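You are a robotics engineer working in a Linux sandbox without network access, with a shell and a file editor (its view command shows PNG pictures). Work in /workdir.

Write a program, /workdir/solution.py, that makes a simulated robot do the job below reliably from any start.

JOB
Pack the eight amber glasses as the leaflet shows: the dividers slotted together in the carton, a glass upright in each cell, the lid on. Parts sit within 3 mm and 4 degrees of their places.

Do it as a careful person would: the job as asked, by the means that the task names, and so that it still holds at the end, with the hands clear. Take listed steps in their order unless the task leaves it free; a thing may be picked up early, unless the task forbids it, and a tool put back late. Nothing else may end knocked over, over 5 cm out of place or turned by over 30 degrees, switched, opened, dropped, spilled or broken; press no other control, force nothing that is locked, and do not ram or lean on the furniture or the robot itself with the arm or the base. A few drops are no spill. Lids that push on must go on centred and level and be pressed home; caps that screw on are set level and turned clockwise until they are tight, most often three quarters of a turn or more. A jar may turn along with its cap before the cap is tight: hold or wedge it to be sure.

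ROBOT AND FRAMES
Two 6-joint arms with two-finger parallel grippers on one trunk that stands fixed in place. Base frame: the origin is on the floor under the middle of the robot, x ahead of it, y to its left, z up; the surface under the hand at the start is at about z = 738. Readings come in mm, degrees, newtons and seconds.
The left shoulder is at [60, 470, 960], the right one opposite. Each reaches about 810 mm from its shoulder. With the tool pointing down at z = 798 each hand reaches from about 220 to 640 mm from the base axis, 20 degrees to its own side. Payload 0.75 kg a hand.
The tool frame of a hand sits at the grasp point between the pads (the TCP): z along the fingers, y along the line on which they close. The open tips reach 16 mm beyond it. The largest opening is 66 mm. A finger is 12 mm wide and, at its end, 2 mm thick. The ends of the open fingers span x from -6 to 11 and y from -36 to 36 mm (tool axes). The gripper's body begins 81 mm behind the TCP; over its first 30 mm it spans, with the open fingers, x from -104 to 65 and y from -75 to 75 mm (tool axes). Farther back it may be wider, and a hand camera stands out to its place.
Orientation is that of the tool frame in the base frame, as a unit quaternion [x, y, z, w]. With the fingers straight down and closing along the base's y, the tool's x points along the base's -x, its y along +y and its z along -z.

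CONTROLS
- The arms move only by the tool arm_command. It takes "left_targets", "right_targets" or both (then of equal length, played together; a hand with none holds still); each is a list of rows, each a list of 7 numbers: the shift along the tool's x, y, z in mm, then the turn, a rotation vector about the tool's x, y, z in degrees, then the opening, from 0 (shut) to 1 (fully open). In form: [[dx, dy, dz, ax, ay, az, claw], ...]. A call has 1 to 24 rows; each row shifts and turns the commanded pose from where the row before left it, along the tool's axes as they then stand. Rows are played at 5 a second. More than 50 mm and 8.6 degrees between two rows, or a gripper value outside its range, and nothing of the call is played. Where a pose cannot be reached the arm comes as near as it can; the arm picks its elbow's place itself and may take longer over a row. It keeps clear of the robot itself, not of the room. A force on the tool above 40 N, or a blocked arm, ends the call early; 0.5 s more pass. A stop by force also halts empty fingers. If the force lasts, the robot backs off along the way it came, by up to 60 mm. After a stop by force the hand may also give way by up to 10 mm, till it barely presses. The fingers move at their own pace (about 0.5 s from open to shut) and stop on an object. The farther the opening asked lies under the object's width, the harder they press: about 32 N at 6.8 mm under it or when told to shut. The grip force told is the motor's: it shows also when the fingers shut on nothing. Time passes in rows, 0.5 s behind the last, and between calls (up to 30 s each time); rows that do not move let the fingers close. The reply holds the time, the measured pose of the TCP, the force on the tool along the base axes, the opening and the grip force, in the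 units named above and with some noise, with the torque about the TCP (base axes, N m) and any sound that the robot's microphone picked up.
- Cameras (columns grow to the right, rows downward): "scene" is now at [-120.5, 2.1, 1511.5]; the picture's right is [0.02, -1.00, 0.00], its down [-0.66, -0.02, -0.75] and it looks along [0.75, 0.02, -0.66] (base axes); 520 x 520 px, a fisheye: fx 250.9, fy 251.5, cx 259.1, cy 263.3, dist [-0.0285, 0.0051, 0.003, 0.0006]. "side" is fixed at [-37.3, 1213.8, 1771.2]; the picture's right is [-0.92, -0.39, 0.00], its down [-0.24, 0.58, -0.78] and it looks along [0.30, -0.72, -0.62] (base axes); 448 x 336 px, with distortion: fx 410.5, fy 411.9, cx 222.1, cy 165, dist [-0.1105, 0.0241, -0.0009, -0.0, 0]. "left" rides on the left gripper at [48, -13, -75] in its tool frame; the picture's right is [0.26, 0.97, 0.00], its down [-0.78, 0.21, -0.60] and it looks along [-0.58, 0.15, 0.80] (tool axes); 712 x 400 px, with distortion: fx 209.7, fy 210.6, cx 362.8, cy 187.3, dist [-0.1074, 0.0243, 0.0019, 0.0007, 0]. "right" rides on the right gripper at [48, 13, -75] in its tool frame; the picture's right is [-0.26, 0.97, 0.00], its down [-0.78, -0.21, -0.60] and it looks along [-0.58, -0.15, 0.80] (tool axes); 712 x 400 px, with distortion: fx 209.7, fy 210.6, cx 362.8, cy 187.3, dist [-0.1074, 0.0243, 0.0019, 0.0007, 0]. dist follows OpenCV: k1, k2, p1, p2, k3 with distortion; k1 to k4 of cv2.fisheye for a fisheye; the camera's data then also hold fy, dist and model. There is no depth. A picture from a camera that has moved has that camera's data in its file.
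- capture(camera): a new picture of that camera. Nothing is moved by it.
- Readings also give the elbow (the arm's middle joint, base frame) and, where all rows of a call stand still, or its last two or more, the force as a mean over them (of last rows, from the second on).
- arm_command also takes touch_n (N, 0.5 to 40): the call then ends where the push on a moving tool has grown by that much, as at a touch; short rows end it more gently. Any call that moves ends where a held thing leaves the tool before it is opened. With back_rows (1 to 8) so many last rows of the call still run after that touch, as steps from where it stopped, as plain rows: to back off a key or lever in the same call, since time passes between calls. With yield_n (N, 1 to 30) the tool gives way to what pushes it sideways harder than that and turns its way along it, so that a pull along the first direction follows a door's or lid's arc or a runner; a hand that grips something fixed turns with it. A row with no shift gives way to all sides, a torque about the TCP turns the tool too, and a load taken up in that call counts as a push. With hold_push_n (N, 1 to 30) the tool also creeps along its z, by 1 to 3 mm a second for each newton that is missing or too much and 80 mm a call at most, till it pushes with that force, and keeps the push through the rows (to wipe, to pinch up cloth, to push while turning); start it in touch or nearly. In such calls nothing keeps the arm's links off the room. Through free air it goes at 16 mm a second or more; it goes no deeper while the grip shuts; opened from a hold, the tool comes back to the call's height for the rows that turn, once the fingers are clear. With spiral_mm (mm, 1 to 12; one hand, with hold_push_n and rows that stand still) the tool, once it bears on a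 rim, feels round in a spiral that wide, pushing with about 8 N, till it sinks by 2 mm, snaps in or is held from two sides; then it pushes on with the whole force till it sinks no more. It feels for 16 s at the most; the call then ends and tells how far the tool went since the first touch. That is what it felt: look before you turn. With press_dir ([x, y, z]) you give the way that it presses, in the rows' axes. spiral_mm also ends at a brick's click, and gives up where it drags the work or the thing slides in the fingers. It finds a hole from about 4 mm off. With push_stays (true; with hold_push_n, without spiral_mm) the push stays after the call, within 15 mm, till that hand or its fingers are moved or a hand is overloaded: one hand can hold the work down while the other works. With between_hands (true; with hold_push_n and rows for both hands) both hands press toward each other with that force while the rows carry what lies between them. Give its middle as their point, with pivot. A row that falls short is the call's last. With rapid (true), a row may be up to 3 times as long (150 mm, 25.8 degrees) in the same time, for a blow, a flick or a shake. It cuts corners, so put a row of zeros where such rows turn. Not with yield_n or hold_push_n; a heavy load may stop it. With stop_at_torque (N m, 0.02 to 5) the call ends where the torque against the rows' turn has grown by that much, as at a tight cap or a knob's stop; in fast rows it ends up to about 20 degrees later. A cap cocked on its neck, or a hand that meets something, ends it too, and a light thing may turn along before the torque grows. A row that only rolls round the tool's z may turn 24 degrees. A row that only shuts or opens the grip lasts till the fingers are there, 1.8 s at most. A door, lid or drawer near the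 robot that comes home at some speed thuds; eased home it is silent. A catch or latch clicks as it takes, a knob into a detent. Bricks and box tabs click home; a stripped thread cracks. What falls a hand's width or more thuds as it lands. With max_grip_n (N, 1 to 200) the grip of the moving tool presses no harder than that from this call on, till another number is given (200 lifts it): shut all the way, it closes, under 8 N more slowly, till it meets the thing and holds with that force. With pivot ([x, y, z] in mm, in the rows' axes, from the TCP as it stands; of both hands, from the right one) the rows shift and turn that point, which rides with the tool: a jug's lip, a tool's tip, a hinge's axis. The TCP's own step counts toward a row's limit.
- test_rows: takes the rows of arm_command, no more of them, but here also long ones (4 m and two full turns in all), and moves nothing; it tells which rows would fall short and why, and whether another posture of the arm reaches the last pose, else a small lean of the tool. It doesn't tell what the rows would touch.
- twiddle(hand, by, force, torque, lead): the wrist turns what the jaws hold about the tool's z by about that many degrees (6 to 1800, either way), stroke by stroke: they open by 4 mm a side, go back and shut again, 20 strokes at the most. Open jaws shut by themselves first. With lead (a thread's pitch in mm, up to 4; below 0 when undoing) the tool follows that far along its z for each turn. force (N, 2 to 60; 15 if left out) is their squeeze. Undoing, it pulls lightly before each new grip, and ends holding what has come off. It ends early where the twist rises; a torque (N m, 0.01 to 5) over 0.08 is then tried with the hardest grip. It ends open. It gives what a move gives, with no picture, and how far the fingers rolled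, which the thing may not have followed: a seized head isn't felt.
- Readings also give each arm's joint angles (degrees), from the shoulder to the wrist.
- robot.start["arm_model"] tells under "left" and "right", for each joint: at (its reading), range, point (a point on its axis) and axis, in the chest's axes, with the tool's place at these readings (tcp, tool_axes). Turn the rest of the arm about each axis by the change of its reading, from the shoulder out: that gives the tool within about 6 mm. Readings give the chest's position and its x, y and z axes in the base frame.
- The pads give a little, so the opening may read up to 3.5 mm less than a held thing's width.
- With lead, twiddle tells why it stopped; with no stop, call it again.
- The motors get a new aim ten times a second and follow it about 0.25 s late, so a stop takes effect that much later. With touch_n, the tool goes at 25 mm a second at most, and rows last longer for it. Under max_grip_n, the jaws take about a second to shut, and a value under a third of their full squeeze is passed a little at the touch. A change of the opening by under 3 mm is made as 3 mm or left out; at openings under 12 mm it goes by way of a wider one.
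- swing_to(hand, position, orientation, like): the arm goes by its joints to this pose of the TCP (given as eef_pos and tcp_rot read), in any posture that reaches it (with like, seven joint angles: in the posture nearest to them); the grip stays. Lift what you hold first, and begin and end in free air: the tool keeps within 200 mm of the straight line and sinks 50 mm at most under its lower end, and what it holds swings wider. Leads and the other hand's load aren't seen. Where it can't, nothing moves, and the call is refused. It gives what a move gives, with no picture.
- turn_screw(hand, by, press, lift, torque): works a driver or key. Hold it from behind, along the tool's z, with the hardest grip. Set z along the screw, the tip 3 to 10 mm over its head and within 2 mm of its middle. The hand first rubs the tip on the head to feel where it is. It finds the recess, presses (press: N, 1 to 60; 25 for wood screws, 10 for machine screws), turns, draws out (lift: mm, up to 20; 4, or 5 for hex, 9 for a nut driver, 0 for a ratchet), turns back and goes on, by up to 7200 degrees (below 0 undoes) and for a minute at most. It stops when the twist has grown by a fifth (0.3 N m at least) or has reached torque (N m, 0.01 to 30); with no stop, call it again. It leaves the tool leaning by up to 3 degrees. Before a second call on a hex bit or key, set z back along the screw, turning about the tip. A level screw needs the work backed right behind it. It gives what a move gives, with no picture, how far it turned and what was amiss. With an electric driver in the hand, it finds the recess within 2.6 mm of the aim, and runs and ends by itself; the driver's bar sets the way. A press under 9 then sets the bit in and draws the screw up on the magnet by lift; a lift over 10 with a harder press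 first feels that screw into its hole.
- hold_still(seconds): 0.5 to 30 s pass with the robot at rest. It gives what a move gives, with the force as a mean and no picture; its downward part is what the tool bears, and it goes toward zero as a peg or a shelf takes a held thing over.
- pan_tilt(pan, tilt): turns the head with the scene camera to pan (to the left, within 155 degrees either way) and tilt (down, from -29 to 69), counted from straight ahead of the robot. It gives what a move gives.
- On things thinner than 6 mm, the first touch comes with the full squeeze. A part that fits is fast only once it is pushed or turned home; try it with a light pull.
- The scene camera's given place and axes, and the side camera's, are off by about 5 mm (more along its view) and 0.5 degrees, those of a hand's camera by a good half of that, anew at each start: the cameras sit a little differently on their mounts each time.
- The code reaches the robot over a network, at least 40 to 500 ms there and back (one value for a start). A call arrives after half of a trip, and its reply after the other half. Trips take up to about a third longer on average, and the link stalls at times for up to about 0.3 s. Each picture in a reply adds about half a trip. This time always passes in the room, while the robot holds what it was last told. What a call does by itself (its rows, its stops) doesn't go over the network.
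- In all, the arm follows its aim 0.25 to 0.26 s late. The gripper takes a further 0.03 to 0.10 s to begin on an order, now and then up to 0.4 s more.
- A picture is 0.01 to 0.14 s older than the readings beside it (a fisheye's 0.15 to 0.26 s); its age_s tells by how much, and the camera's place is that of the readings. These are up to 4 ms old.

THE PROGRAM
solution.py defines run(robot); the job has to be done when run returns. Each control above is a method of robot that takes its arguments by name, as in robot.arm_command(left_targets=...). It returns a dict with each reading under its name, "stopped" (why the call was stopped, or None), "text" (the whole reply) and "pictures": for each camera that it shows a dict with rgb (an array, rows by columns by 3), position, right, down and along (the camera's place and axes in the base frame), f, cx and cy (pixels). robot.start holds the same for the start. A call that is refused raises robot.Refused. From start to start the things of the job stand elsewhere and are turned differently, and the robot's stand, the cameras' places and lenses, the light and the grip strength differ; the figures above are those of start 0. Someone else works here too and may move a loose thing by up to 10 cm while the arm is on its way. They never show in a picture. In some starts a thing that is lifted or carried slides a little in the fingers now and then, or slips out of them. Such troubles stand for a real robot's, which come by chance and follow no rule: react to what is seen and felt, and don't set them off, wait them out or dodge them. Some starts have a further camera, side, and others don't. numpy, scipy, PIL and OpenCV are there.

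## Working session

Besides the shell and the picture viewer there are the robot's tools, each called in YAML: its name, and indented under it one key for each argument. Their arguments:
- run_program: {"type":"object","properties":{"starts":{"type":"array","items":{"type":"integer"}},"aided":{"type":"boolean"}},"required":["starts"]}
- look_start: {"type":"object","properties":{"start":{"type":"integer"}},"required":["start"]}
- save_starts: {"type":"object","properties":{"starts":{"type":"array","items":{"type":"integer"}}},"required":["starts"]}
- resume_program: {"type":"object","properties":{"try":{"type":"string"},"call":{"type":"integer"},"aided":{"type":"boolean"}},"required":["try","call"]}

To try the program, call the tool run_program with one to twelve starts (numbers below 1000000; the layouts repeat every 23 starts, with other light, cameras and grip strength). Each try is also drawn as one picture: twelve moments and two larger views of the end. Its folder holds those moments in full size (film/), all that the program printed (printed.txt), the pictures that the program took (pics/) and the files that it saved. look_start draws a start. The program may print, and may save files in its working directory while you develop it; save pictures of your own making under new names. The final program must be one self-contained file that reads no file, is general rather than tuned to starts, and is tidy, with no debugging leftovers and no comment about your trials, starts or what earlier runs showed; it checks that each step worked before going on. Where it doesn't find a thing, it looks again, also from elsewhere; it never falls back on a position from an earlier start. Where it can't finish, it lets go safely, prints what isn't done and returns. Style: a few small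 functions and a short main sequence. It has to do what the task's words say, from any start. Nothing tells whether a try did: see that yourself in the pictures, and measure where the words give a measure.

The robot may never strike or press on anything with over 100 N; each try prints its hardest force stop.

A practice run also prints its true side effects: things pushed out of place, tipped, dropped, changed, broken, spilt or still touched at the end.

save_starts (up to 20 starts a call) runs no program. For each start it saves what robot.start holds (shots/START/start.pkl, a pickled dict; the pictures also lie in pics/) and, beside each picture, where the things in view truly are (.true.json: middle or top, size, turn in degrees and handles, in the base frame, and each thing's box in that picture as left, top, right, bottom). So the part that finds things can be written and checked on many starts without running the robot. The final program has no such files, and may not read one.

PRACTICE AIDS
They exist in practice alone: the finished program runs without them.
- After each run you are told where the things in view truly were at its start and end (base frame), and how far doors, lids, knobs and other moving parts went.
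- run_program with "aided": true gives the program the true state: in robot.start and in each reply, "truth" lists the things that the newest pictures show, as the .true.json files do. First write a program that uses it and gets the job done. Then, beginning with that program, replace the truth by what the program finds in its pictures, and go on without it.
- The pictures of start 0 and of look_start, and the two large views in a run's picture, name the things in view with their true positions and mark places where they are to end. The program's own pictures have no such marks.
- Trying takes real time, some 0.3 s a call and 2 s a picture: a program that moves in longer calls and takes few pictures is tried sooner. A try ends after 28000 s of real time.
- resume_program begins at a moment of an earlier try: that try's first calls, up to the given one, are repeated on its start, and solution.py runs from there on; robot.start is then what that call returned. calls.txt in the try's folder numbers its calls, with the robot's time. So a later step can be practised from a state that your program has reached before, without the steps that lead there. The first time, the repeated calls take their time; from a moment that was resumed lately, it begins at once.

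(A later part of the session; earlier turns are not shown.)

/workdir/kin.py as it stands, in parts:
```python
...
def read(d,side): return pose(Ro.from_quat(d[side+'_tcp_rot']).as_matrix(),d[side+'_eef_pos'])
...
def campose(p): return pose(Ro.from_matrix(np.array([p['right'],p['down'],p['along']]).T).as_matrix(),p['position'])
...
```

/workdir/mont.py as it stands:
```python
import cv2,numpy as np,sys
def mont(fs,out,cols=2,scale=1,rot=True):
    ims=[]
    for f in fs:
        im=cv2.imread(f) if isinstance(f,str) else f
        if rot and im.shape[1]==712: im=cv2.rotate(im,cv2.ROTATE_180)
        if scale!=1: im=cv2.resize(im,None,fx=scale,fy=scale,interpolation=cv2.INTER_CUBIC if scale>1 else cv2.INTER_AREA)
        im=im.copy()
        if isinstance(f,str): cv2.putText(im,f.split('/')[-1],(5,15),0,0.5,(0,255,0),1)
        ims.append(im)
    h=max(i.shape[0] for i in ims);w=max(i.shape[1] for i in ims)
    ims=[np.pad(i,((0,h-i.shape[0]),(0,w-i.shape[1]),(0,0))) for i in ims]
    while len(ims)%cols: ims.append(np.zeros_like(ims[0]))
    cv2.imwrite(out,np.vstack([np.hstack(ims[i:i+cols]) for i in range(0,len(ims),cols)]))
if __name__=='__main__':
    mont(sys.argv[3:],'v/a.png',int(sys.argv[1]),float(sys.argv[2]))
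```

```bash
cd /workdir; P=runs/005_start13/pics; cut -c1-200 runs/005_start13/printed.txt | sed -n '1,60p'; ls $P/*.png | sed 's/.*\///' | tr '\n' ' '; python3 mont.py 2 1 $(ls $P/*_right.png | sed -n 2,7p)
```

```text
l 1.4 [ 330.  330. 1020.] err [ 3.3 -1.9 -0.1] dq [ 0.11  0.79 -0.8  -0.1   0.11  0.01] [7.2, -3.4, 1.5] 66.0 
r 2.4 [ 400. -100. 1000.] err [-2.3 -1.4  0.3] dq [ 0.08 -0.68  1.13  0.1  -0.55  0.38] [-8.2, -10.3, -3.5] 66.0 
r 4.3 [600. -60. 960.] err [-4.2 -0.6  0.3] dq [ 0.16 -0.73  1.05  0.38  0.4   0.42] [-13.3, -12.3, -2.0] 66.0 
UNREACH [640. -30. 930.]
UNREACH [650.  10. 930.]
UNREACH [ 660. -110.  930.]
UNREACH [640. -30. 880.]
UNREACH [650.  10. 880.]
r 5.3 [600. -60. 960.] err [-3.3 -0.3  1.2] dq [ 0.16 -0.53  0.65  0.28  0.4   0.42] [-14.6, -13.0, -2.5] 66.0 
r 7.4 [ 430. -200.  900.] err [-1.3  1.3 -6.1] dq [ 0.18  0.75  0.12  0.2  -0.27  0.28] [9.5, 7.6, -3.6] 66.0 
r 8.6 [ 412. -181.  830.] err [1.1 1.2 6.4] dq [-0.09 -0.74 -0.11  0.3   0.15 -0.39] [1.3, 0.5, 3.4] 66.0 
r 10.0 [ 435. -274.  830.] err [-1.5  1.3 -6.9] dq [ 0.01  1.08 -0.31  0.6   0.13 -0.09] [9.4, 5.3, -5.2] 66.0 
r 13.2 [ 400. -130.  860.] err [-0.3 -0.7  1.4] dq [-0.2  -0.4   0.47  0.4  -0.27 -0.6 ] [-6.8, -7.2, -0.3] 66.0 
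r 14.6 [ 420. -212.  840.] err [-1.   0.7 -7.1] dq [-0.03  1.17 -0.39  0.5   0.12 -0.33] [8.4, 6.4, -3.9] 66.0 
r 16.2 [ 420. -212.  830.] err [-1.4  1.2  2.3] dq [-0.03 -0.72  0.56  0.61 -0.51 -0.26] [-7.3, -8.1, 1.2] 66.0 
r 19.4 [ 420. -212.  900.] err [-3.8  0.5 -9.2] dq [ 0.27  0.93  0.47  0.   -0.3   0.17] [-0.1, 0.5, -5.3] 66.0 
r 22.6 [ 430. -260.  860.] err [-0.9  3.5 -1.8] dq [ 0.32  0.34 -0.21  0.5  -0.13  0.22] [6.4, 3.3, -0.8] 66.0 
r 24.2 [ 430. -260.  850.] err [2.6 2.1 3.8] dq [ 0.04 -0.23 -0.34  0.34 -0.02 -0.51] [-0.5, 0.4, 1.8] 66.0 
r 27.9 [ 450. -400.  930.] err [-3.9  3.5 -5.1] dq [ 0.22  0.12  0.89  0.9  -0.51 -0.38] [-4.7, -0.8, -1.9] 66.0 
r 29.5 [ 520. -467.  880.] err [-5.6  2.5 -1.6] dq [-0.07 -0.49  1.14  1.   -0.04 -0.67] [-8.3, 0.0, 1.0] 66.0 
r 32.7 [ 520. -467.  880.] err [-1.   2.9 -1.2] dq [-0.07 -0.09  0.34  1.   -0.14 -0.27] [-1.7, -0.6, 1.6] 66.0 
r 35.3 [ 380. -450.  900.] err [-0.7  2.  -2.9] dq [-0.28  0.54 -0.01  1.2  -0.03 -0.98] [8.5, -0.9, -1.5] 66.0 
r 36.7 [ 380. -450.  800.] err [1.5 3.4 4.5] dq [ 0.06 -0.78 -0.37  5.15  0.87 -4.29] [1.1, -1.0, 4.2] 66.0 
r 38.1 [ 380. -450.  920.] err [-5.3  2.4 -5.3] dq [ 0.02  0.02  1.16  0.9  -0.48 -0.58] [0.9, 0.8, -5.4] 66.0 
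r 40.9 [430. -70. 920.] err [-1.8 -1.5  3.5] dq [ 0.07 -0.93  1.06  0.1  -0.33 -0.33] [-9.2, -10.0, -2.1] 66.0 
r 42.1 [440. -70. 850.] err [-1.9  2.8  7.1] dq [ 0.33 -0.87  0.3   0.   -0.03  0.23] [1.3, 0.8, 3.4] 66.0 
r 44.1 [440. -90. 840.] err [-3.2  0.8 -9.6] dq [ 0.3   1.22 -0.31 -0.1   0.19  0.4 ] [9.1, 10.5, -3.9] 66.0 
r 46.1 [490. -90. 850.] err [-2.7  2.7  1. ] dq [ 0.33 -0.52  0.72  0.2  -0.6   0.23] [-12.6, -11.2, -0.5] 66.0 
r 49.4 [ 380. -100.  920.] err [ 0.3  1.  -7.8] dq [ 0.06  1.23 -0.43  0.    0.11 -0.24] [9.3, 11.1, -0.4] 66.0 
l 52.6 [380.  40. 980.] err [-0.8  4.6 -2.5] dq [ 0.07 -0.5   1.07  0.41 -0.51  0.29] [-7.1, 4.7, -1.3] 66.0 
r 53.8 [ 380. -100.  920.] err [-0.1  0.7 -8.2] dq [ 0.06  1.23 -0.33  0.    0.11 -0.14] [7.4, 8.1, -2.7] 4.6 
r 56.8 [ 380. -100.  920.] err [-0.2  0.8 -7.9] dq [ 0.06  1.13 -0.33  0.    0.11  0.36] [8.1, 9.0, -0.5] 4.6 
r 58.2 [ 380. -100.  920.] err [-0.2  0.8 -7.9] dq [ 0.06  1.13 -0.33  0.    0.11 -0.04] [6.5, 9.4, -1.4] 40.6 
r 61.6 [ 380. -100.  920.] err [-0.1  0.7 -7.9] dq [ 0.06  1.13 -0.33  0.    0.11 -0.44] [1.8, 2.1, -4.1] 40.6 
r 64.6 [ 380. -100.  920.] err [-0.3  0.4 -8.3] dq [ 0.06  1.13 -0.23  0.    0.01 -0.14] [8.3, 9.8, -0.5] 40.6 
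r 67.8 [ 420. -100.  900.] err [-1.6  0.8  1.5] dq [ 0.12 -0.19  0.13  0.1   0.06  0.42] [-9.3, -9.2, -0.7] 40.6 
steps
r 68.6 [ 422. -100.  900.] err [-2.8  1.3  1.1] dq [ 0.27 -0.2   0.17  0.1   0.03  0.47] [-8.9, -9.3, -0.5] 40.6 
r 69.4 [ 424. -100.  900.] err [-2.6  1.2  1.4] dq [ 0.23 -0.31  0.32  0.1  -0.01  0.43] [-9.6, -9.0, -0.9] 40.6 
r 70.3 [ 426. -100.  900.] err [-2.   1.9  1.1] dq [ 0.29 -0.13 -0.02  0.1   0.04  0.39] [-9.7, -9.1, -1.2] 40.6 
r 71.1 [ 428. -100.  900.] err [-1.7  2.1  1.1] dq [ 0.24 -0.04 -0.15  0.1   0.1   0.44] [-10.2, -9.1, -0.7] 40.6 
r 72.0 [ 430. -100.  900.] err [-1.7  1.8  1.4] dq [ 0.2  -0.07 -0.18  0.1   0.24  0.4 ] [-9.0, -8.5, -0.1] 40.6 
r 72.9 [ 432. -100.  900.] err [-1.4  1.5  1.1] dq [ 0.15 -0.09 -0.1   0.1   0.09  0.35] [-10.0, -8.9, -1.8] 40.6 
r 73.8 [ 434. -100.  900.] err [-1.6  2.3  0.9] dq [ 0.21  0.08 -0.41  0.1   0.33  0.41] [-6.9, -6.5, 0.9] 40.6 
r 74.6 [ 432. -100.  900.] err [ 0.8  2.5 -0.9] dq [ 0.05  0.51 -0.6   0.2   0.09  0.05] [5.2, 4.5, 1.7] 40.6 
r 75.5 [ 430. -100.  900.] err [ 1.2  1.2 -4.8] dq [-0.1   0.83 -0.48  0.2  -0.06 -0.1 ] [7.3, 7.5, 1.2] 40.6 
r 76.3 [ 428. -100.  900.] err [ 2.1 -0.1 -7.4] dq [-0.26  1.16 -0.55  0.2  -0.   -0.16] [8.9, 8.5, 0.6] 40.6 
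r 77.1 [ 426. -100.  900.] err [  1.6  -0.5 -11.2] dq [-0.21  1.47 -0.42  0.2  -0.16 -0.11] [10.7, 10.7, -0.4] 40.6 
r 77.9 [ 424. -100.  900.] err [  1.2  -0.3 -10.9] dq [-0.17  1.39 -0.38  0.2  -0.11 -0.07] [11.0, 12.2, -1.5] 40.6 
r 78.8 [ 422. -100.  900.] err [  1.1  -0.6 -10.9] dq [-0.23  1.4  -0.43  0.2   0.03 -0.13] [12.4, 11.7, -1.9] 40.6 
r 79.6 [ 420. -100.  900.] err [  0.3  -0.7 -11.3] dq [-0.18  1.31  0.03  0.2  -0.34  0.02] [11.4, 12.0, -1.4] 40.6 
r 80.4 [420. -98. 900.] err [ -0.8  -2.  -11.5] dq [-0.14  0.99  0.59  0.2  -0.58 -0.04] [0.3, -0.2, -3.6] 40.6 
r 81.2 [420. -96. 900.] err [-1.  -2.  -8.8] dq [-0.09  0.67  0.65  0.2  -0.43  0.01] [-2.3, -3.1, -3.4] 40.6 
r 82.1 [420. -94. 900.] err [ 0.4 -1.8 -4.6] dq [-0.25  0.25  0.43  0.2  -0.28 -0.05] [-4.8, -5.0, -2.8] 40.6 
r 82.9 [420. -92. 900.] err [-0.1 -1.5 -2.3] dq [-0.2  -0.08  0.51  0.2  -0.43  0.  ] [-6.7, -7.2, -1.6] 40.6 
r 83.7 [420. -90. 900.] err [ 0.6 -1.4  1.2] dq [-0.25 -0.41  0.4   0.2  -0.29 -0.05] [-8.1, -9.0, -0.7] 40.6 
r 84.5 [420. -88. 900.] err [ 1.1 -1.2  1.9] dq [-0.2  -0.44  0.4   0.2  -0.35 -0.1 ] [-9.0, -10.4, -1.0] 40.6 
r 85.4 [420. -86. 900.] err [ 1.1 -1.3  2.2] dq [-0.25 -0.38  0.3   0.2  -0.22 -0.15] [-9.2, -10.1, -1.3] 40.6 
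r 86.2 [420. -88. 900.] err [0.9 0.9 2.1] dq [-0.1  -0.04 -0.3   0.2   0.05  0.1 ] [3.2, 3.0, 0.9] 40.6 
r 87.0 [420. -90. 900.] err [ 0.2  1.8 -0.2] dq [ 0.05  0.29 -0.5   0.2   0.11  0.15] [5.3, 6.1, 1.5] 40.6 
000_left.png 000_right.png 000_scene.png 000_side.png 004_right.png 007_right.png 009_right.png 011_right.png 013_right.png 016_right.png 018_right.png 020_right.png 023_right.png 025_right.png 027_right.png 030_right.png 032_right.png 034_right.png 037_right.png 039_right.png 041_right.png 044_right.png 046_right.png 048_right.png 051_right.png 055_left.png 058_left.png 059_right.png 062_left.png 063_right.png 067_left.png 
```

View /workdir/v/a.png

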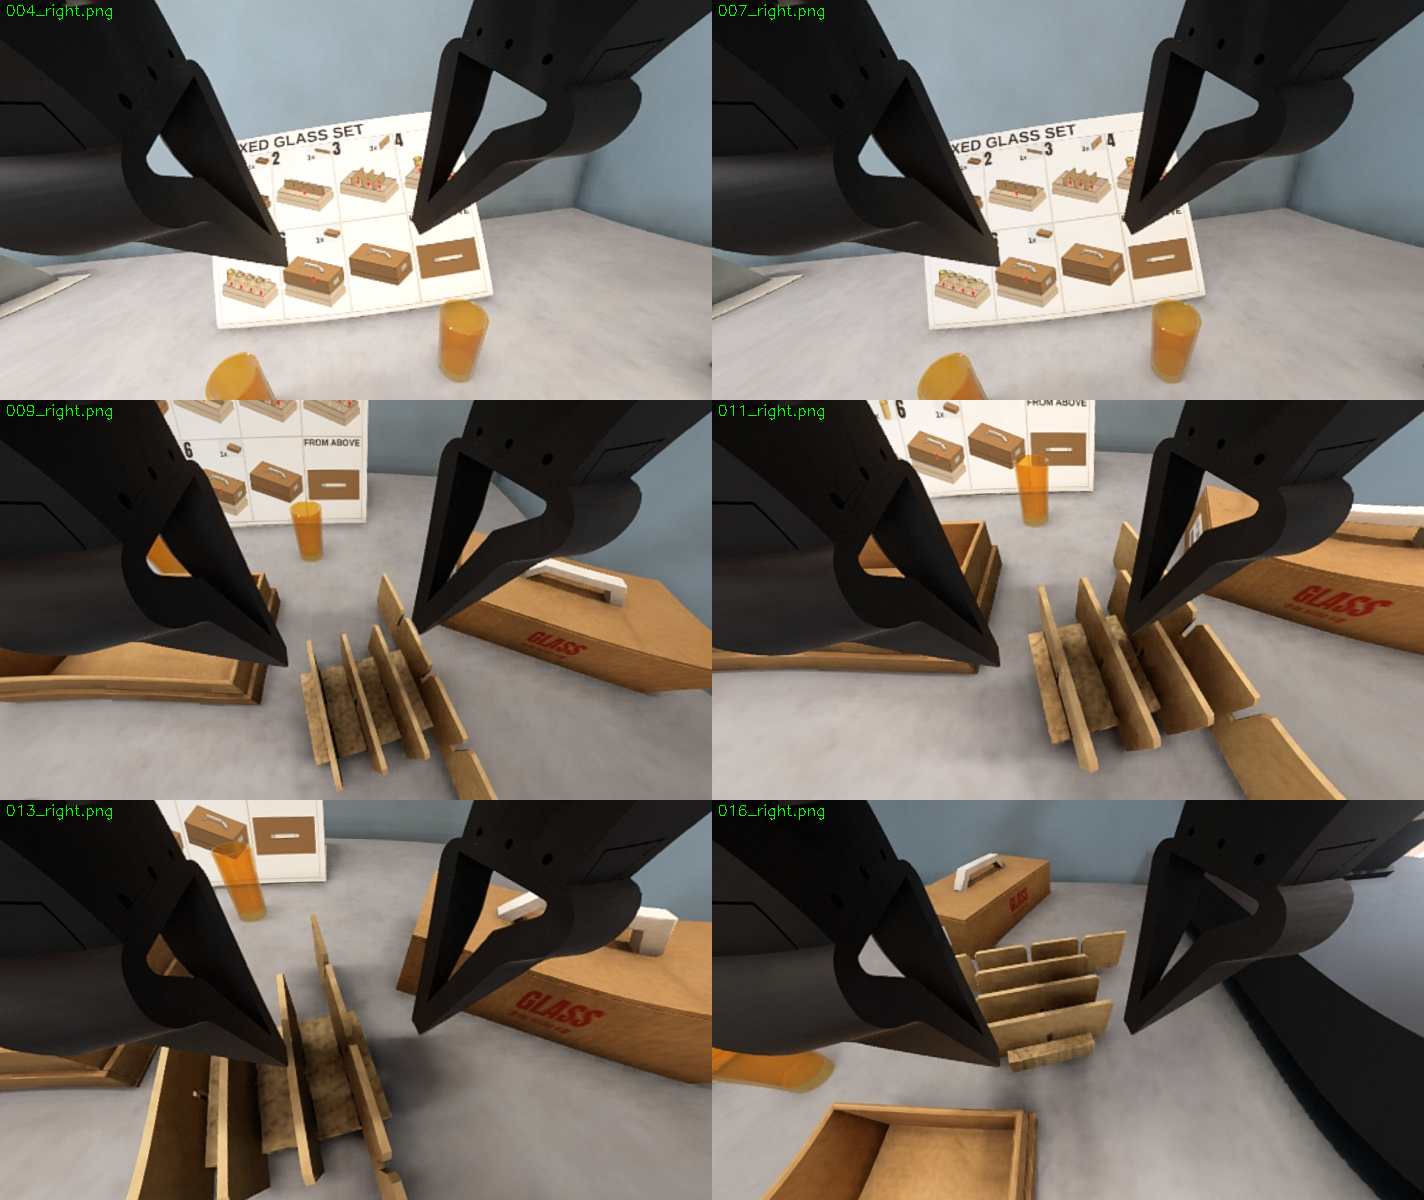

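```bash
cd /workdir; P=runs/005_start13/pics; python3 mont.py 2 1 $P/018_right.png $P/027_right.png $P/032_right.png $P/039_right.png $P/048_right.png $P/051_right.png $P/055_left.png $P/058_left.png $P/059_right.png $P/067_left.png; python3 -c "
import cv2
im=cv2.rotate(cv2.imread('$P/007_right.png'),cv2.ROTATE_180)[100:340,200:510]
cv2.imwrite('v/b.png',cv2.resize(im,None,fx=4,fy=4,interpolation=cv2.INTER_CUBIC))"
```

```text
(no output)
```

View /workdir/v/a.png

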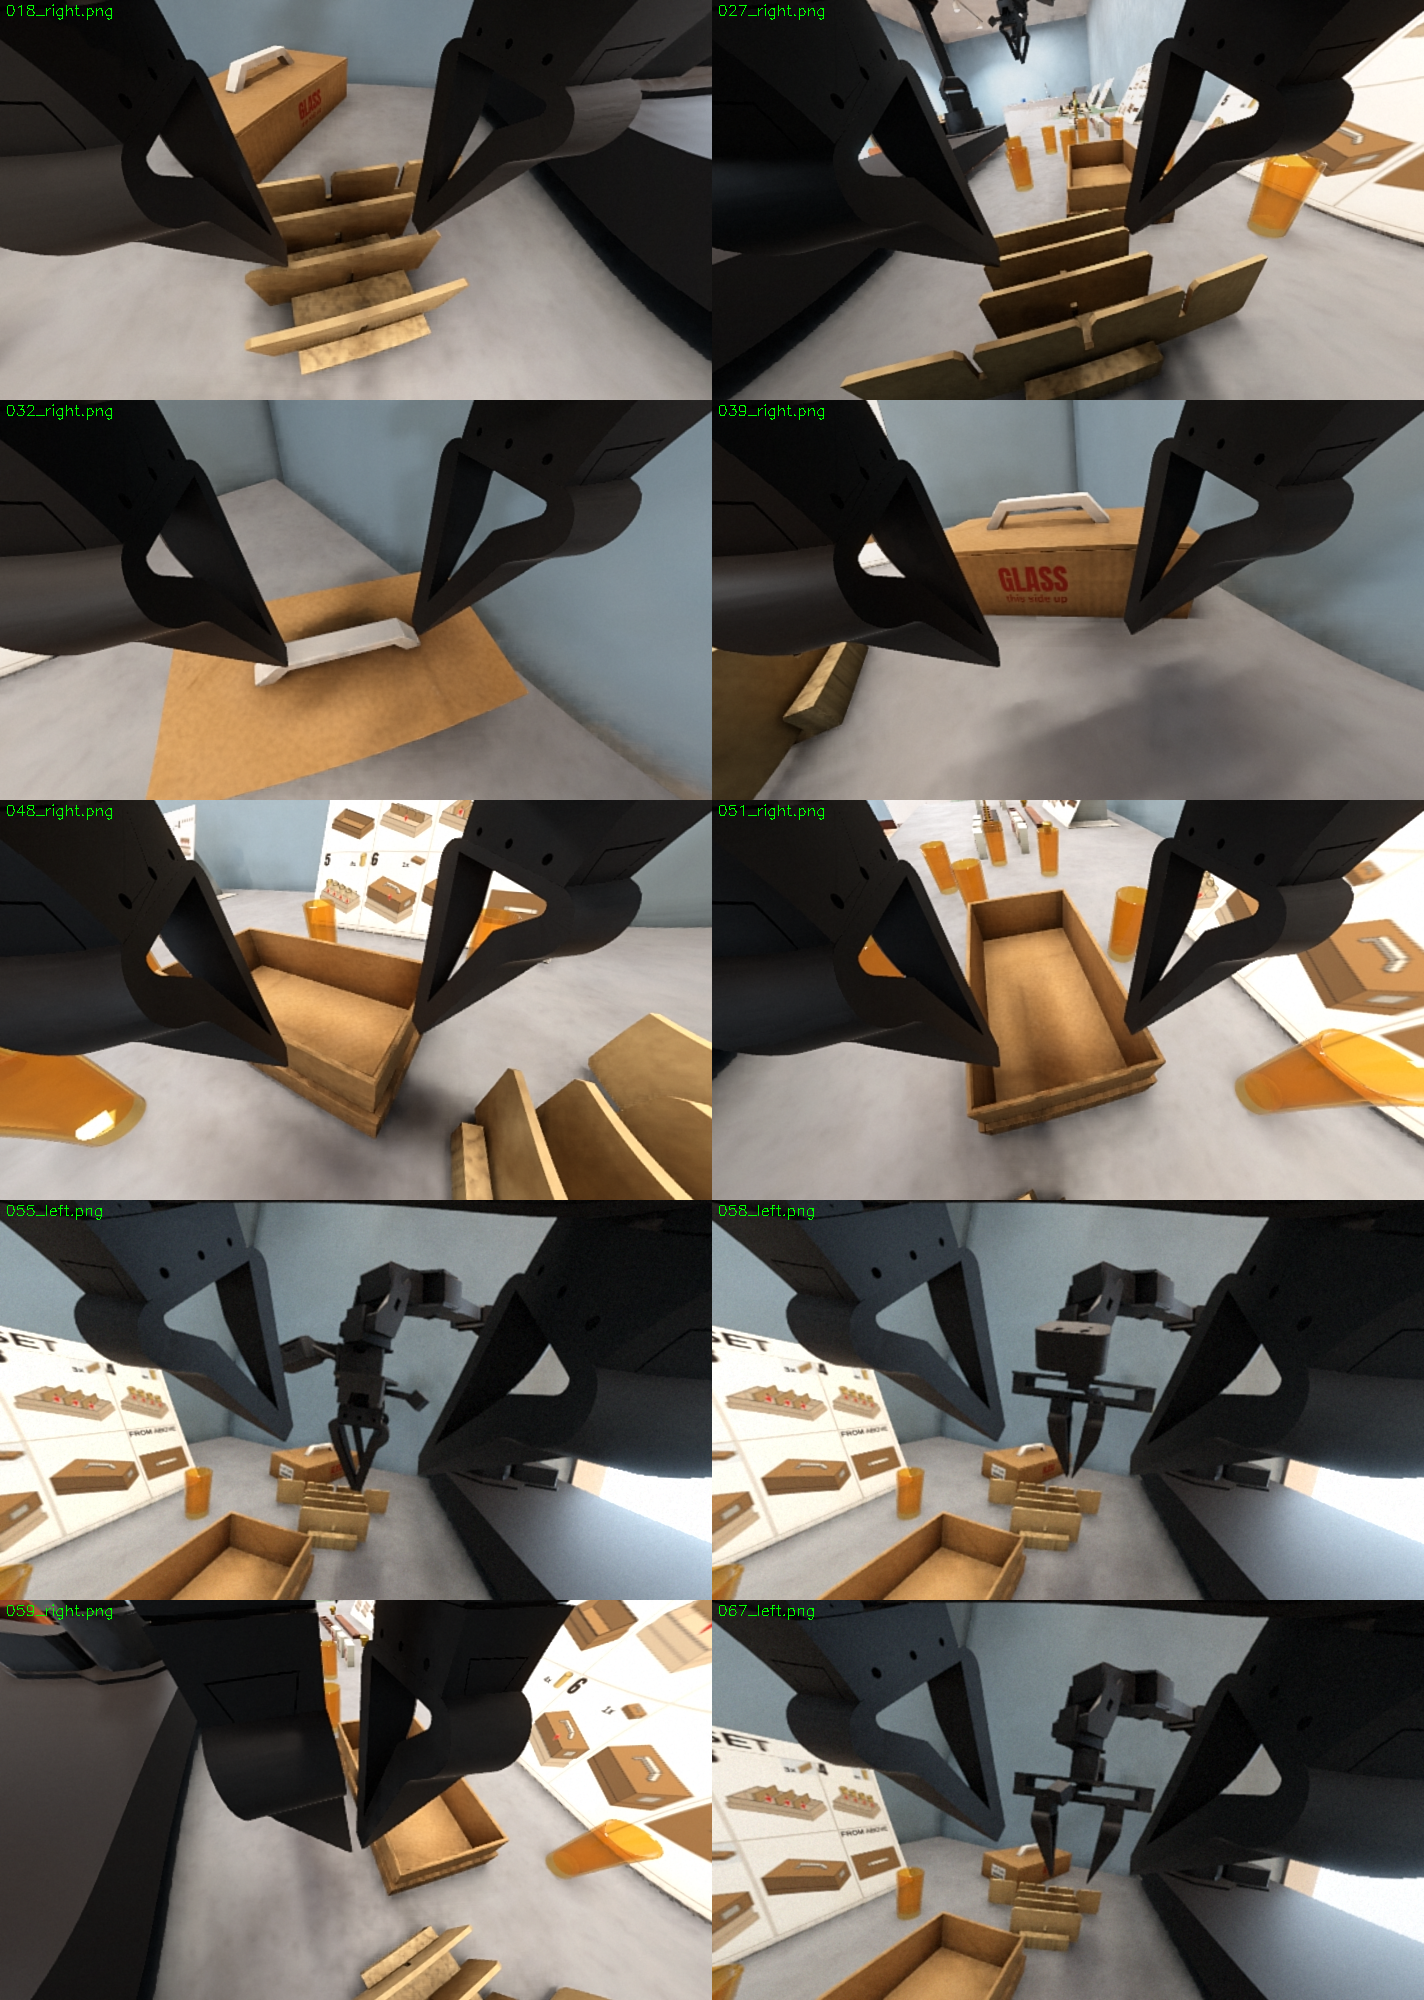

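View /workdir/v/b.png

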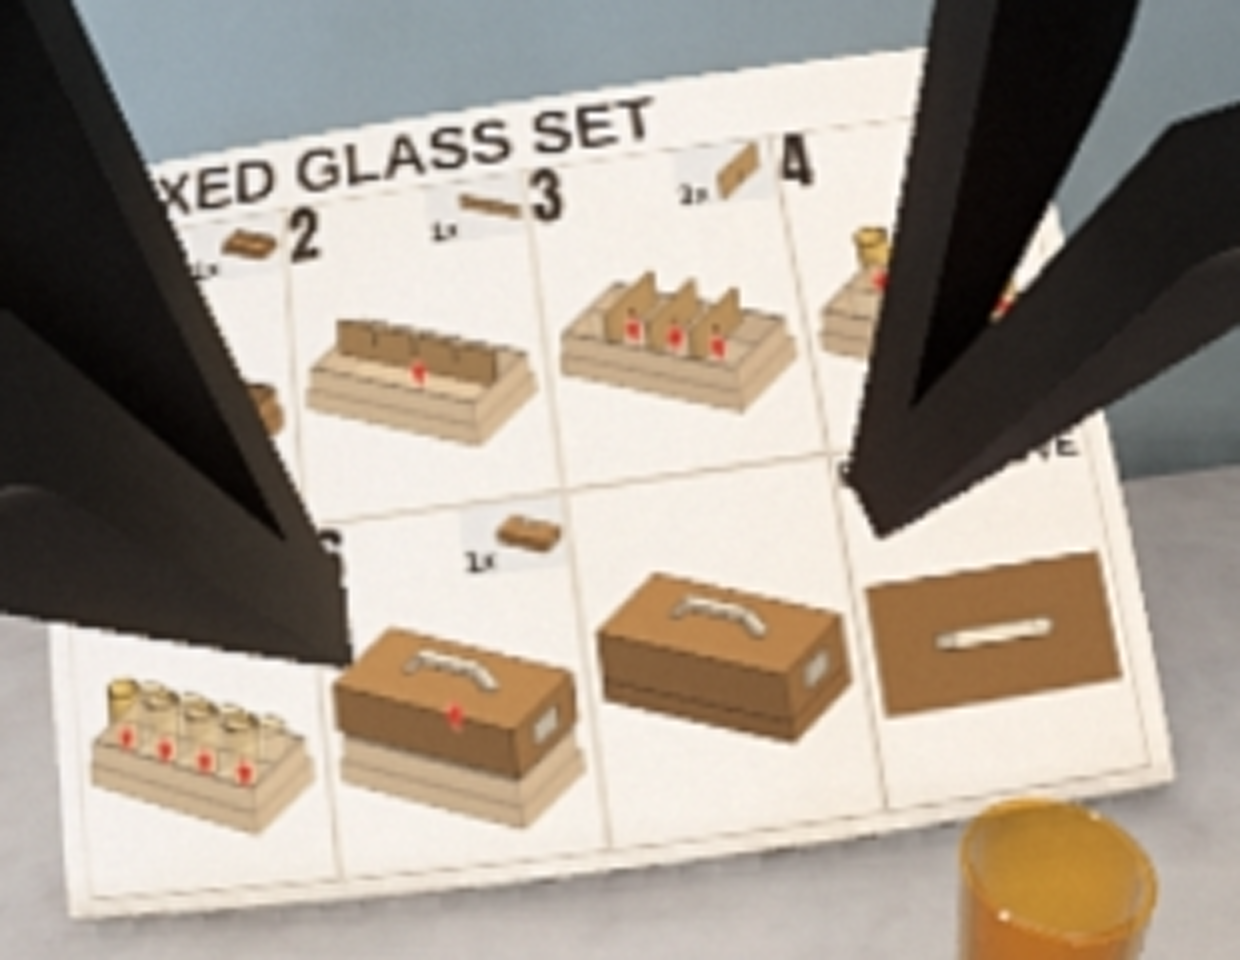

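```bash
cd /workdir; cat > vis.py <<'E'
from kin import *
def project(pic,X):
    """camera-frame points -> pixels"""
    z=np.maximum(X[...,2],1e-3);x,y=X[...,0]/z,X[...,1]/z;k=pic['dist']
    if pic['model']=='fisheye':
        r=np.hypot(x,y)+1e-9;t=np.arctan(r);s=t*(1+k[0]*t**2+k[1]*t**4+k[2]*t**6+k[3]*t**8)/r;u,v=x*s,y*s
    else:
        r=x*x+y*y;s=1+k[0]*r+k[1]*r*r+k[4]*r**3
        u=x*s+2*k[2]*x*y+k[3]*(r+2*x*x);v=y*s+k[2]*(r+2*y*y)+2*k[3]*x*y
    return np.stack([pic['f']*u+pic['cx'],pic['fy']*v+pic['cy']],-1)
def rays(pic,uv):
    K=np.array([[pic['f'],0,pic['cx']],[0,pic['fy'],pic['cy']],[0,0,1]]);uv=np.array(uv,float).reshape(-1,1,2);k=np.array(pic['dist'],float)
    if pic['model']=='fisheye': n=cv2.fisheye.undistortPoints(uv,K,k)
    else: n=cv2.undistortPointsIter(uv,K,k,None,None,(3,60,1e-7))
    return np.c_[n.reshape(-1,2),np.ones(len(n))]
def zoom(rgb,x0,y0,w,h,s,gam=1,grid=20):
    im=(255*(rgb[y0:y0+h,x0:x0+w,::-1]/255.)**gam).astype(np.uint8)
    im=cv2.resize(im,None,fx=s,fy=s,interpolation=cv2.INTER_CUBIC)
    if grid:
        for x in range(-(-x0//grid)*grid,x0+w,grid):
            cv2.putText(im,str(x),(int((x-x0+.5)*s)-10,10),0,0.35,(0,255,0),1)
            for y in range(-(-y0//grid)*grid,y0+h,grid):
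                cv2.circle(im,(int((x-x0+.5)*s),int((y-y0+.5)*s)),1,(0,255,0),-1)
                if x<x0+grid: cv2.putText(im,str(y),(0,int((y-y0+.5)*s)),0,0.35,(0,255,0),1)
    return im
E
python3 - <<'E'
from vis import *
from mont import mont
L=[l for l in pickle.load(open('runs/005_start13/log.pkl','rb')) if l['kind']=='pic']
print([(i,l['side'],l['rep'][l['side']+'_width']) for i,l in enumerate(L)])
mont([zoom(L[i]['pic']['rgb'],200,100,320,300,2.2,0.6) for i in (0,11,26,24)],'v/a.png',rot=False)
mont([zoom(L[i]['pic']['rgb'],260,100,180,200,3,0.6,0) for i in (22,23,27)],'v/b.png',3,rot=False)
for s in range(0,26,5):
    S=pickle.load(open(f'shots/{s}/start.pkl','rb'))
    print([(p['f'],p['cx'],p['dist'][0]) for p in S['pictures'].values()])
E
```

```text
[(0, 'right', 66.0), (1, 'right', 66.0), (2, 'right', 66.0), (3, 'right', 66.0), (4, 'right', 66.0), (5, 'right', 66.0), (6, 'right', 66.0), (7, 'right', 66.0), (8, 'right', 66.0), (9, 'right', 66.0), (10, 'right', 66.0), (11, 'right', 66.0), (12, 'right', 66.0), (13, 'right', 66.0), (14, 'right', 66.0), (15, 'right', 66.0), (16, 'right', 66.0), (17, 'right', 66.0), (18, 'right', 66.0), (19, 'right', 66.0), (20, 'right', 66.0), (21, 'left', 66.0), (22, 'left', 66.0), (23, 'right', 4.6), (24, 'left', 66.0), (25, 'right', 40.6), (26, 'left', 66.0)]Traceback (most recent call last):
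  File "<stdin>", line 6, in <module>
IndexError: list index out of range
```

View /workdir/v/a.png

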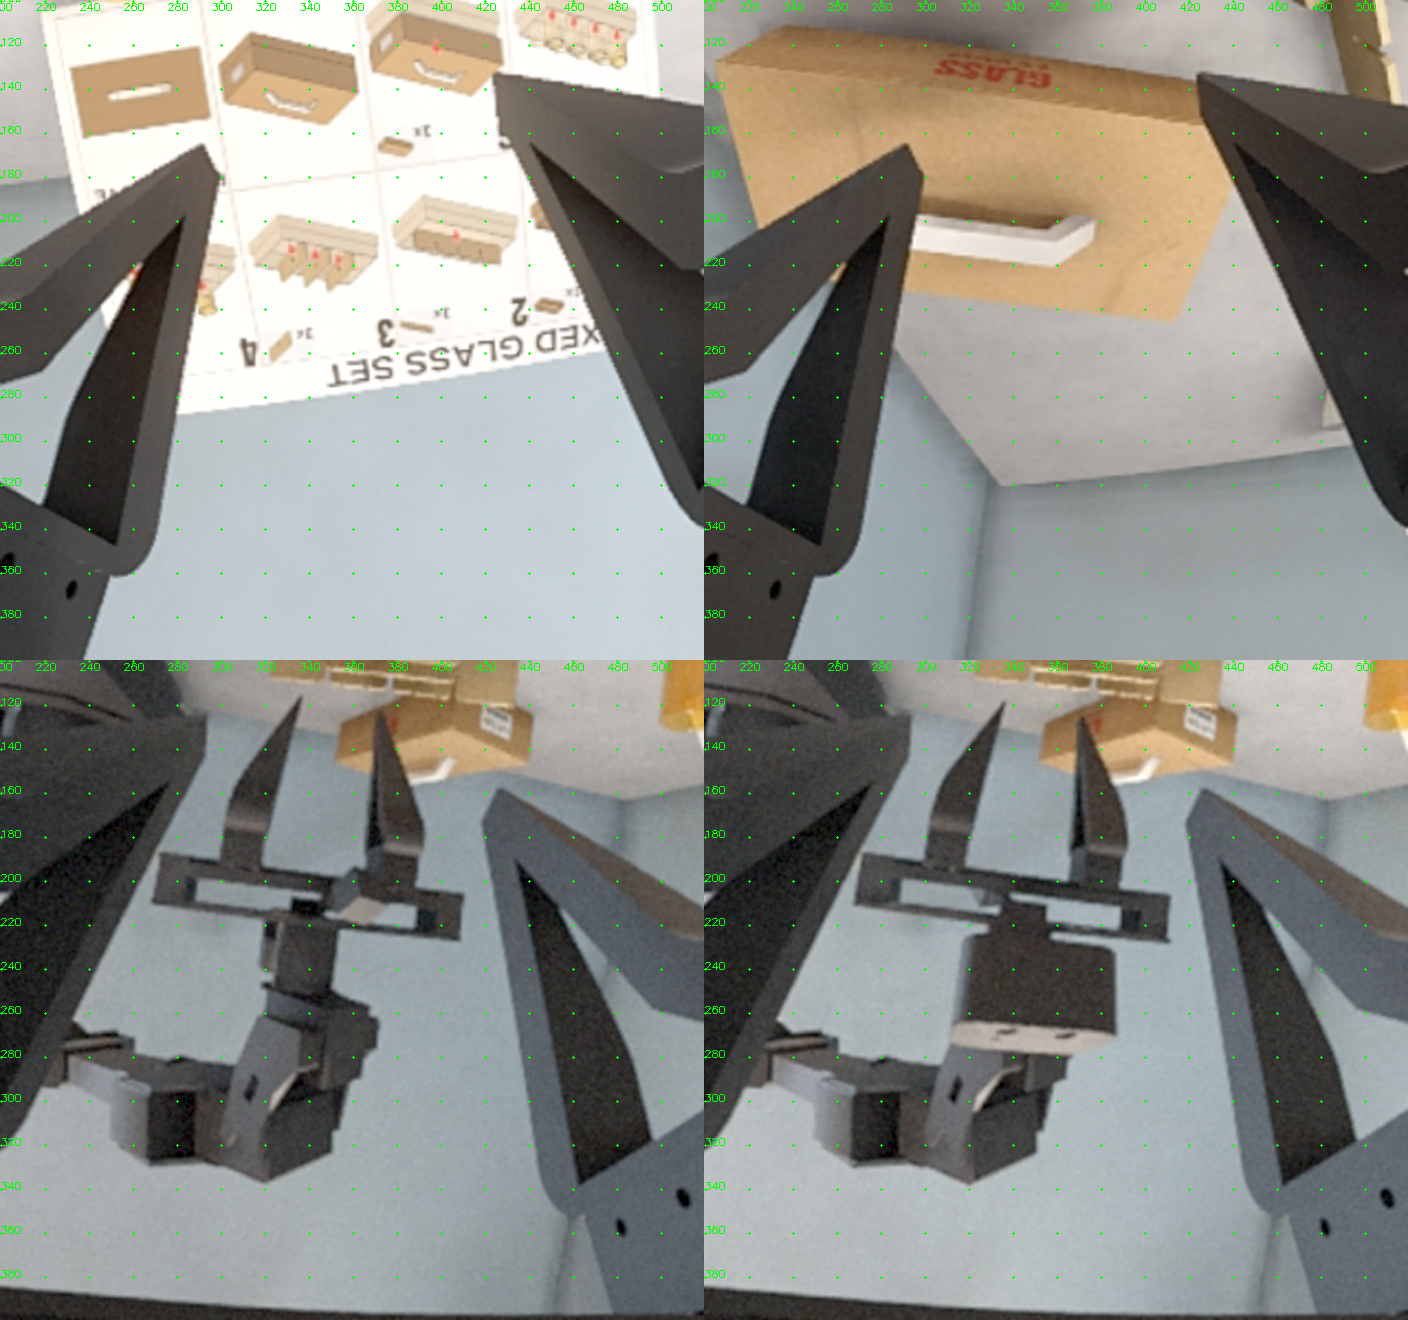

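```bash
cd /workdir; python3 - <<'E'
from vis import *
from mont import mont
L=[l for l in pickle.load(open('runs/005_start13/log.pkl','rb')) if l['kind']=='pic']
for side in ('left','right'):
    C=[]
    for s in range(26):
        S=pickle.load(open(f'shots/{s}/start.pkl','rb'));C.append(inv(read(S,side))@campose(S['pictures'][side]))
        if side=='left' and s<6: print([(p['f'],p['cx'],p['cy'],float(p['dist'][0])) for p in S['pictures'].values()])
    C=np.mean(C,0);print(np.array2string(C,precision=4))
pic=L[0]['pic']
for pts,y in (([(291,165.5),(299.5,180),(283,196.5),(252.5,347),(232,367),(204,353),(271,330),(258,359),(219,268),(256,220),(219,329)],-33),([(424.5,133),(425.5,155),(440.5,164),(505,322),(518,221)],33)):
    r=rays(pic,pts)@C[:3,:3].T;print(C[:3,3]+r*((y-C[1,3])/r[:,1])[:,None])
mont([zoom(L[i]['pic']['rgb'],0,100,712,300,2,0.5) for i in (0,25,23)],'v/a.png',1,rot=False)
E
```

```text
[(250.9, 259.1, 263.3, -0.0285), (209.7, 362.8, 187.3, -0.1074), (209.7, 362.8, 187.3, -0.1074), (410.5, 222.1, 165.0, -0.1105)]
[(250.9, 259.1, 263.3, -0.0285), (209.7, 362.8, 187.3, -0.1074), (209.7, 362.8, 187.3, -0.1074), (309.3, 222.1, 165.0, -0.1105)]
[(250.9, 259.1, 263.3, -0.0285), (209.7, 362.8, 187.3, -0.1074), (209.7, 362.8, 187.3, -0.1074), (324.8, 222.1, 165.0, -0.1105)]
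[(250.9, 259.1, 263.3, -0.0285), (209.7, 362.8, 187.3, -0.1074), (209.7, 362.8, 187.3, -0.1074), (315.6, 222.1, 165.0, -0.1105)]
[(250.9, 259.1, 263.3, -0.0285), (209.7, 362.8, 187.3, -0.1074), (209.7, 362.8, 187.3, -0.1074), (389.2, 222.1, 165.0, -0.1105)]
[(250.9, 259.1, 263.3, -0.0285), (209.7, 362.8, 187.3, -0.1074), (209.7, 362.8, 187.3, -0.1074), (292.2, 222.1, 165.0, -0.1105)]
[[  0.2563  -0.7759  -0.5765  48.4267]
 [  0.9666   0.2053   0.1533 -12.7259]
 [ -0.0006  -0.5965   0.8026 -74.7452]
 [  0.       0.       0.       1.    ]]
[[ -0.2564  -0.7757  -0.5767  47.7993]
 [  0.9666  -0.2059  -0.1528  13.3409]
 [ -0.0002  -0.5966   0.8026 -75.1982]
 [  0.       0.       0.       1.    ]]
[[  7.53 -33.    10.67]
 [ -1.76 -33.    11.45]
 [  3.55 -33.    -8.06]
 [ -8.69 -33.   -58.72]
 [ -3.73 -33.   -64.29]
 [  5.98 -33.   -63.88]
 [-14.69 -33.   -52.37]
 [-12.53 -33.   -60.62]
 [ 13.21 -33.   -47.74]
 [ 10.   -33.   -27.92]
 [  4.93 -33.   -58.83]]
[[  1.38  33.    23.81]
 [-13.29  33.    27.29]
 [ -1.36  33.    -2.2 ]
 [-13.71  33.   -56.87]
 [ 16.52  33.   -51.03]]
```

View /workdir/v/a.png

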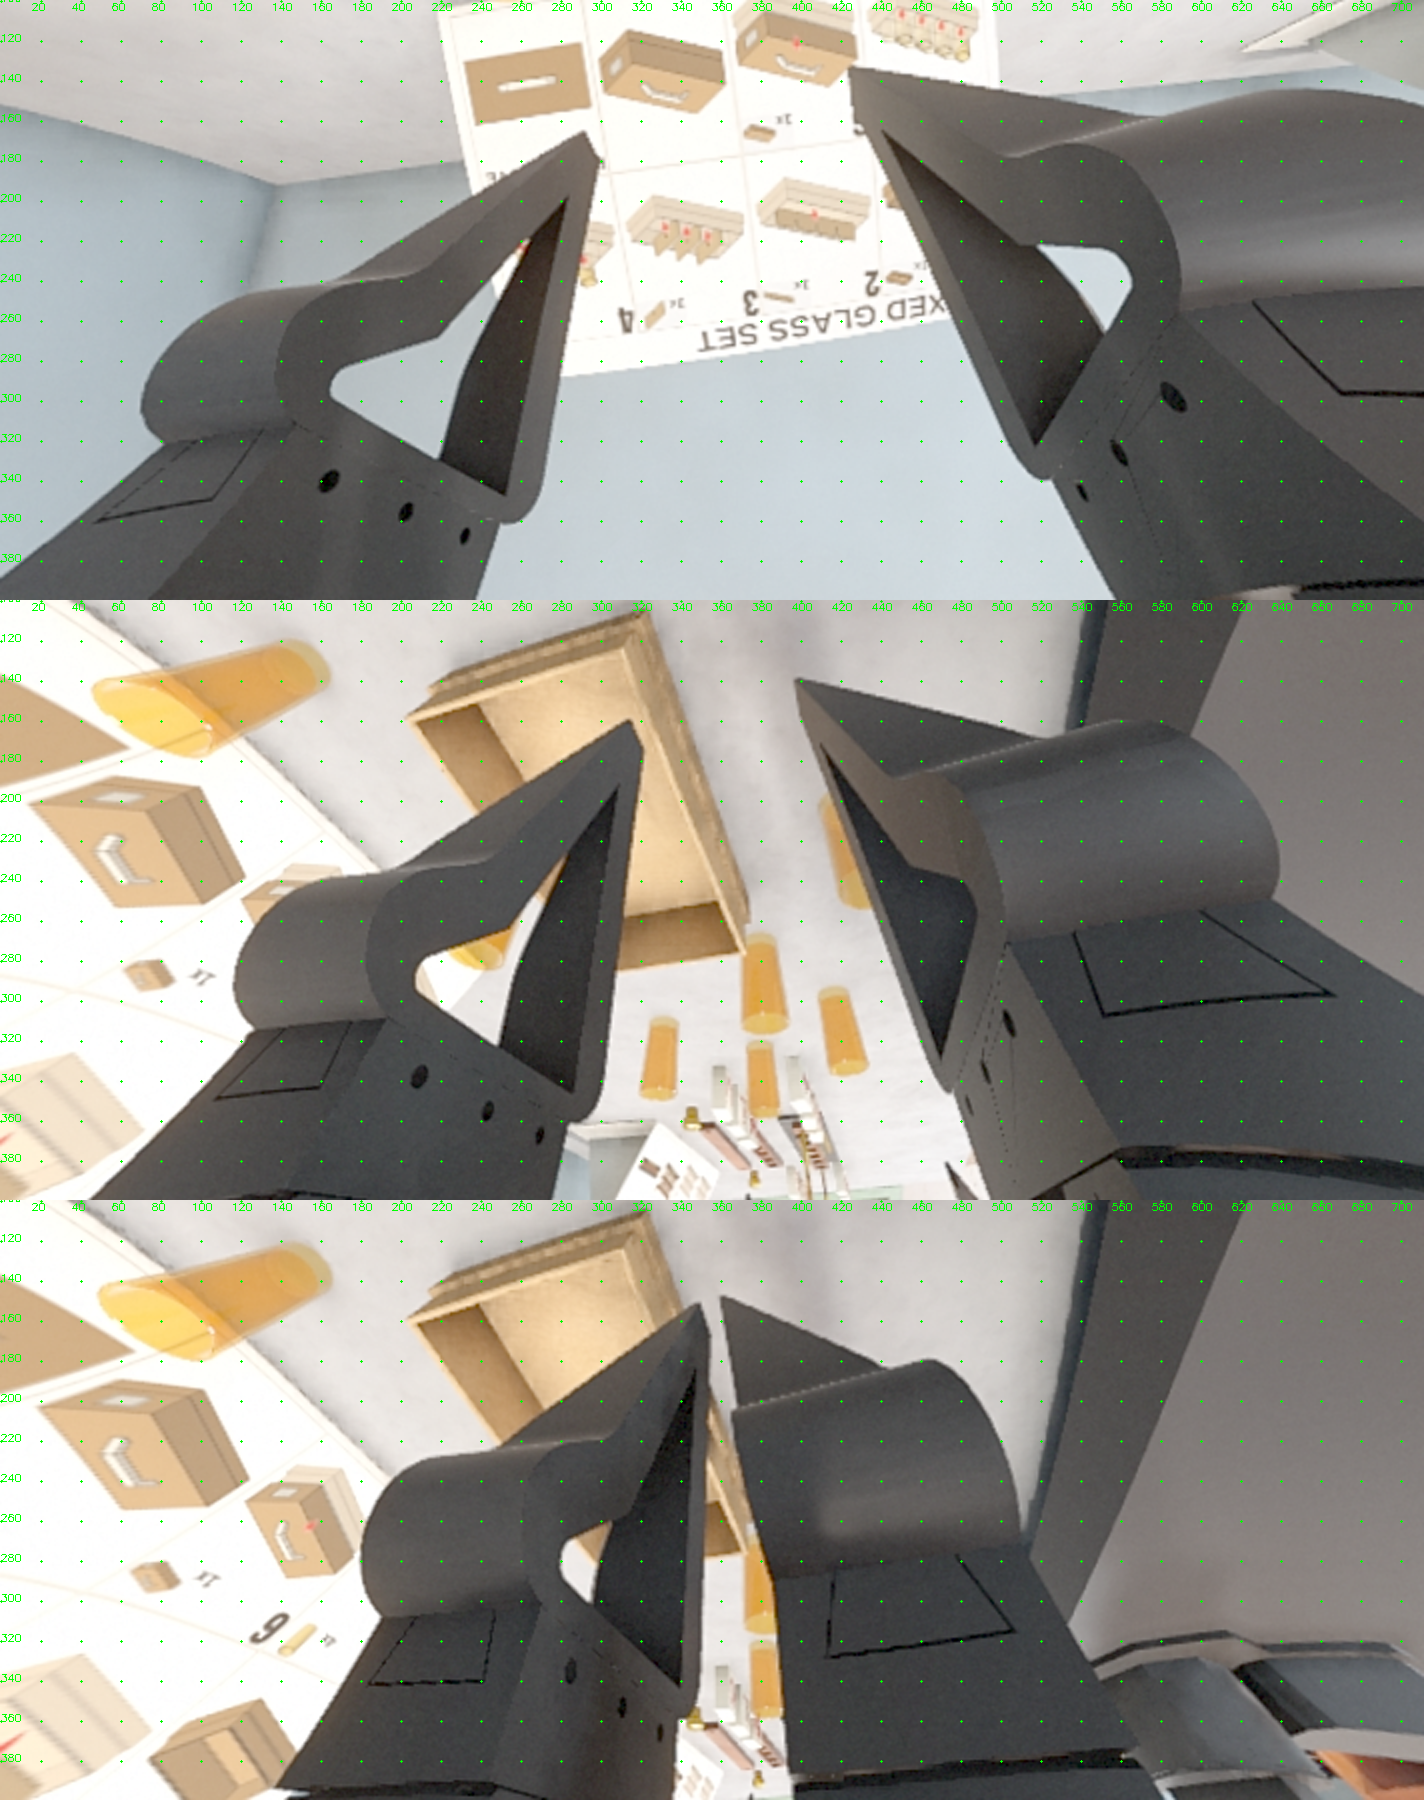

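```bash
cd /workdir; python3 - <<'E'
from vis import *
from scipy.optimize import least_squares
L=[l for l in pickle.load(open('runs/005_start13/log.pkl','rb')) if l['kind']=='pic']
pic=L[0]['pic']
C=np.array([[-0.2564,-0.7757,-0.5767,47.8],[0.9666,-0.2059,-0.1528,13.34],[-0.0002,-0.5966,0.8026,-75.2],[0,0,0,1]])
N=None
F={'tipf':[(291,165.5),(314.5,159.5),(349.5,151),(424.5,133),(397.5,139),(360,147)],
'tipb':[(299.5,180),(321,174),(354,166),(425.5,155),(400,159),N],
'apex':[(283,196.5),(308,192),(347,182),(440.5,164),(410,170),N],
'hb':[(252.5,347),(286,346),(340,343),(517,324),(470,329),N],
's1':[(232,367),(269,367),(329.5,365.5),(540.5,345),(484.5,353),N],
's2':[(202,355.5),(243,355),(311,353.5),(559.5,325.5),(492.5,336),N],
's3':[(163.5,340),(209,338),(285,335),(586,298),(504,311.5),N],
'kneei':[(206,236),(243,230),(303,219),(502,178),(445,188),(366,203)],
'kneeo':[N,N,N,(575,157),(523,168),(443,183)],
'bbi':[(146,311),(191,309),(270,301),(586,255),(503,270),(389,285)],
'bbo':[(80,320),(126,315),(191,308),N,(632,250),(506,271)]}
W=[66,40.6,4.6]
def res(x):
    r=[]
    for i,(k,o) in enumerate(F.items()):
        for j,uv in enumerate(o):
            if uv is None: continue
            p=x[3*i:3*i+3].copy();p[1]=(p[1]+W[j%3]/2)*(1 if j>2 else -1);p[1]-=x[-1]
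            r+=list(project(pic,(rot([x[-2],0,x[-3]])@C[:3,:3]).T@(p-C[:3,3]))-uv)
    return np.array(r)
s=least_squares(res,np.r_[np.tile([0,1,-30.],len(F)),0,0,0],loss='soft_l1')
for i,k in enumerate(F): print(k,s.x[3*i:3*i+3])
print(np.degrees(s.x[-3:-1]),s.x[-1],np.abs(s.fun).mean())
E
```

```text
tipf [ 5.04  0.47 15.93]
tipb [-4.61  0.17 15.63]
apex [-1.11  2.21 -1.97]
hb [-21.08   7.54 -55.2 ]
s1 [-15.61   8.06 -61.94]
s2 [ -3.4    8.04 -61.98]
s3 [  8.56   8.09 -61.95]
kneei [ 16.56   5.43 -38.91]
kneeo [ 16.46  23.74 -36.56]
bbi [ 15.58   8.32 -58.65]
bbo [ 15.8   26.49 -59.  ]
[-1061.39  -202.86] 1.4383680013010136 0.5588799938697575
```

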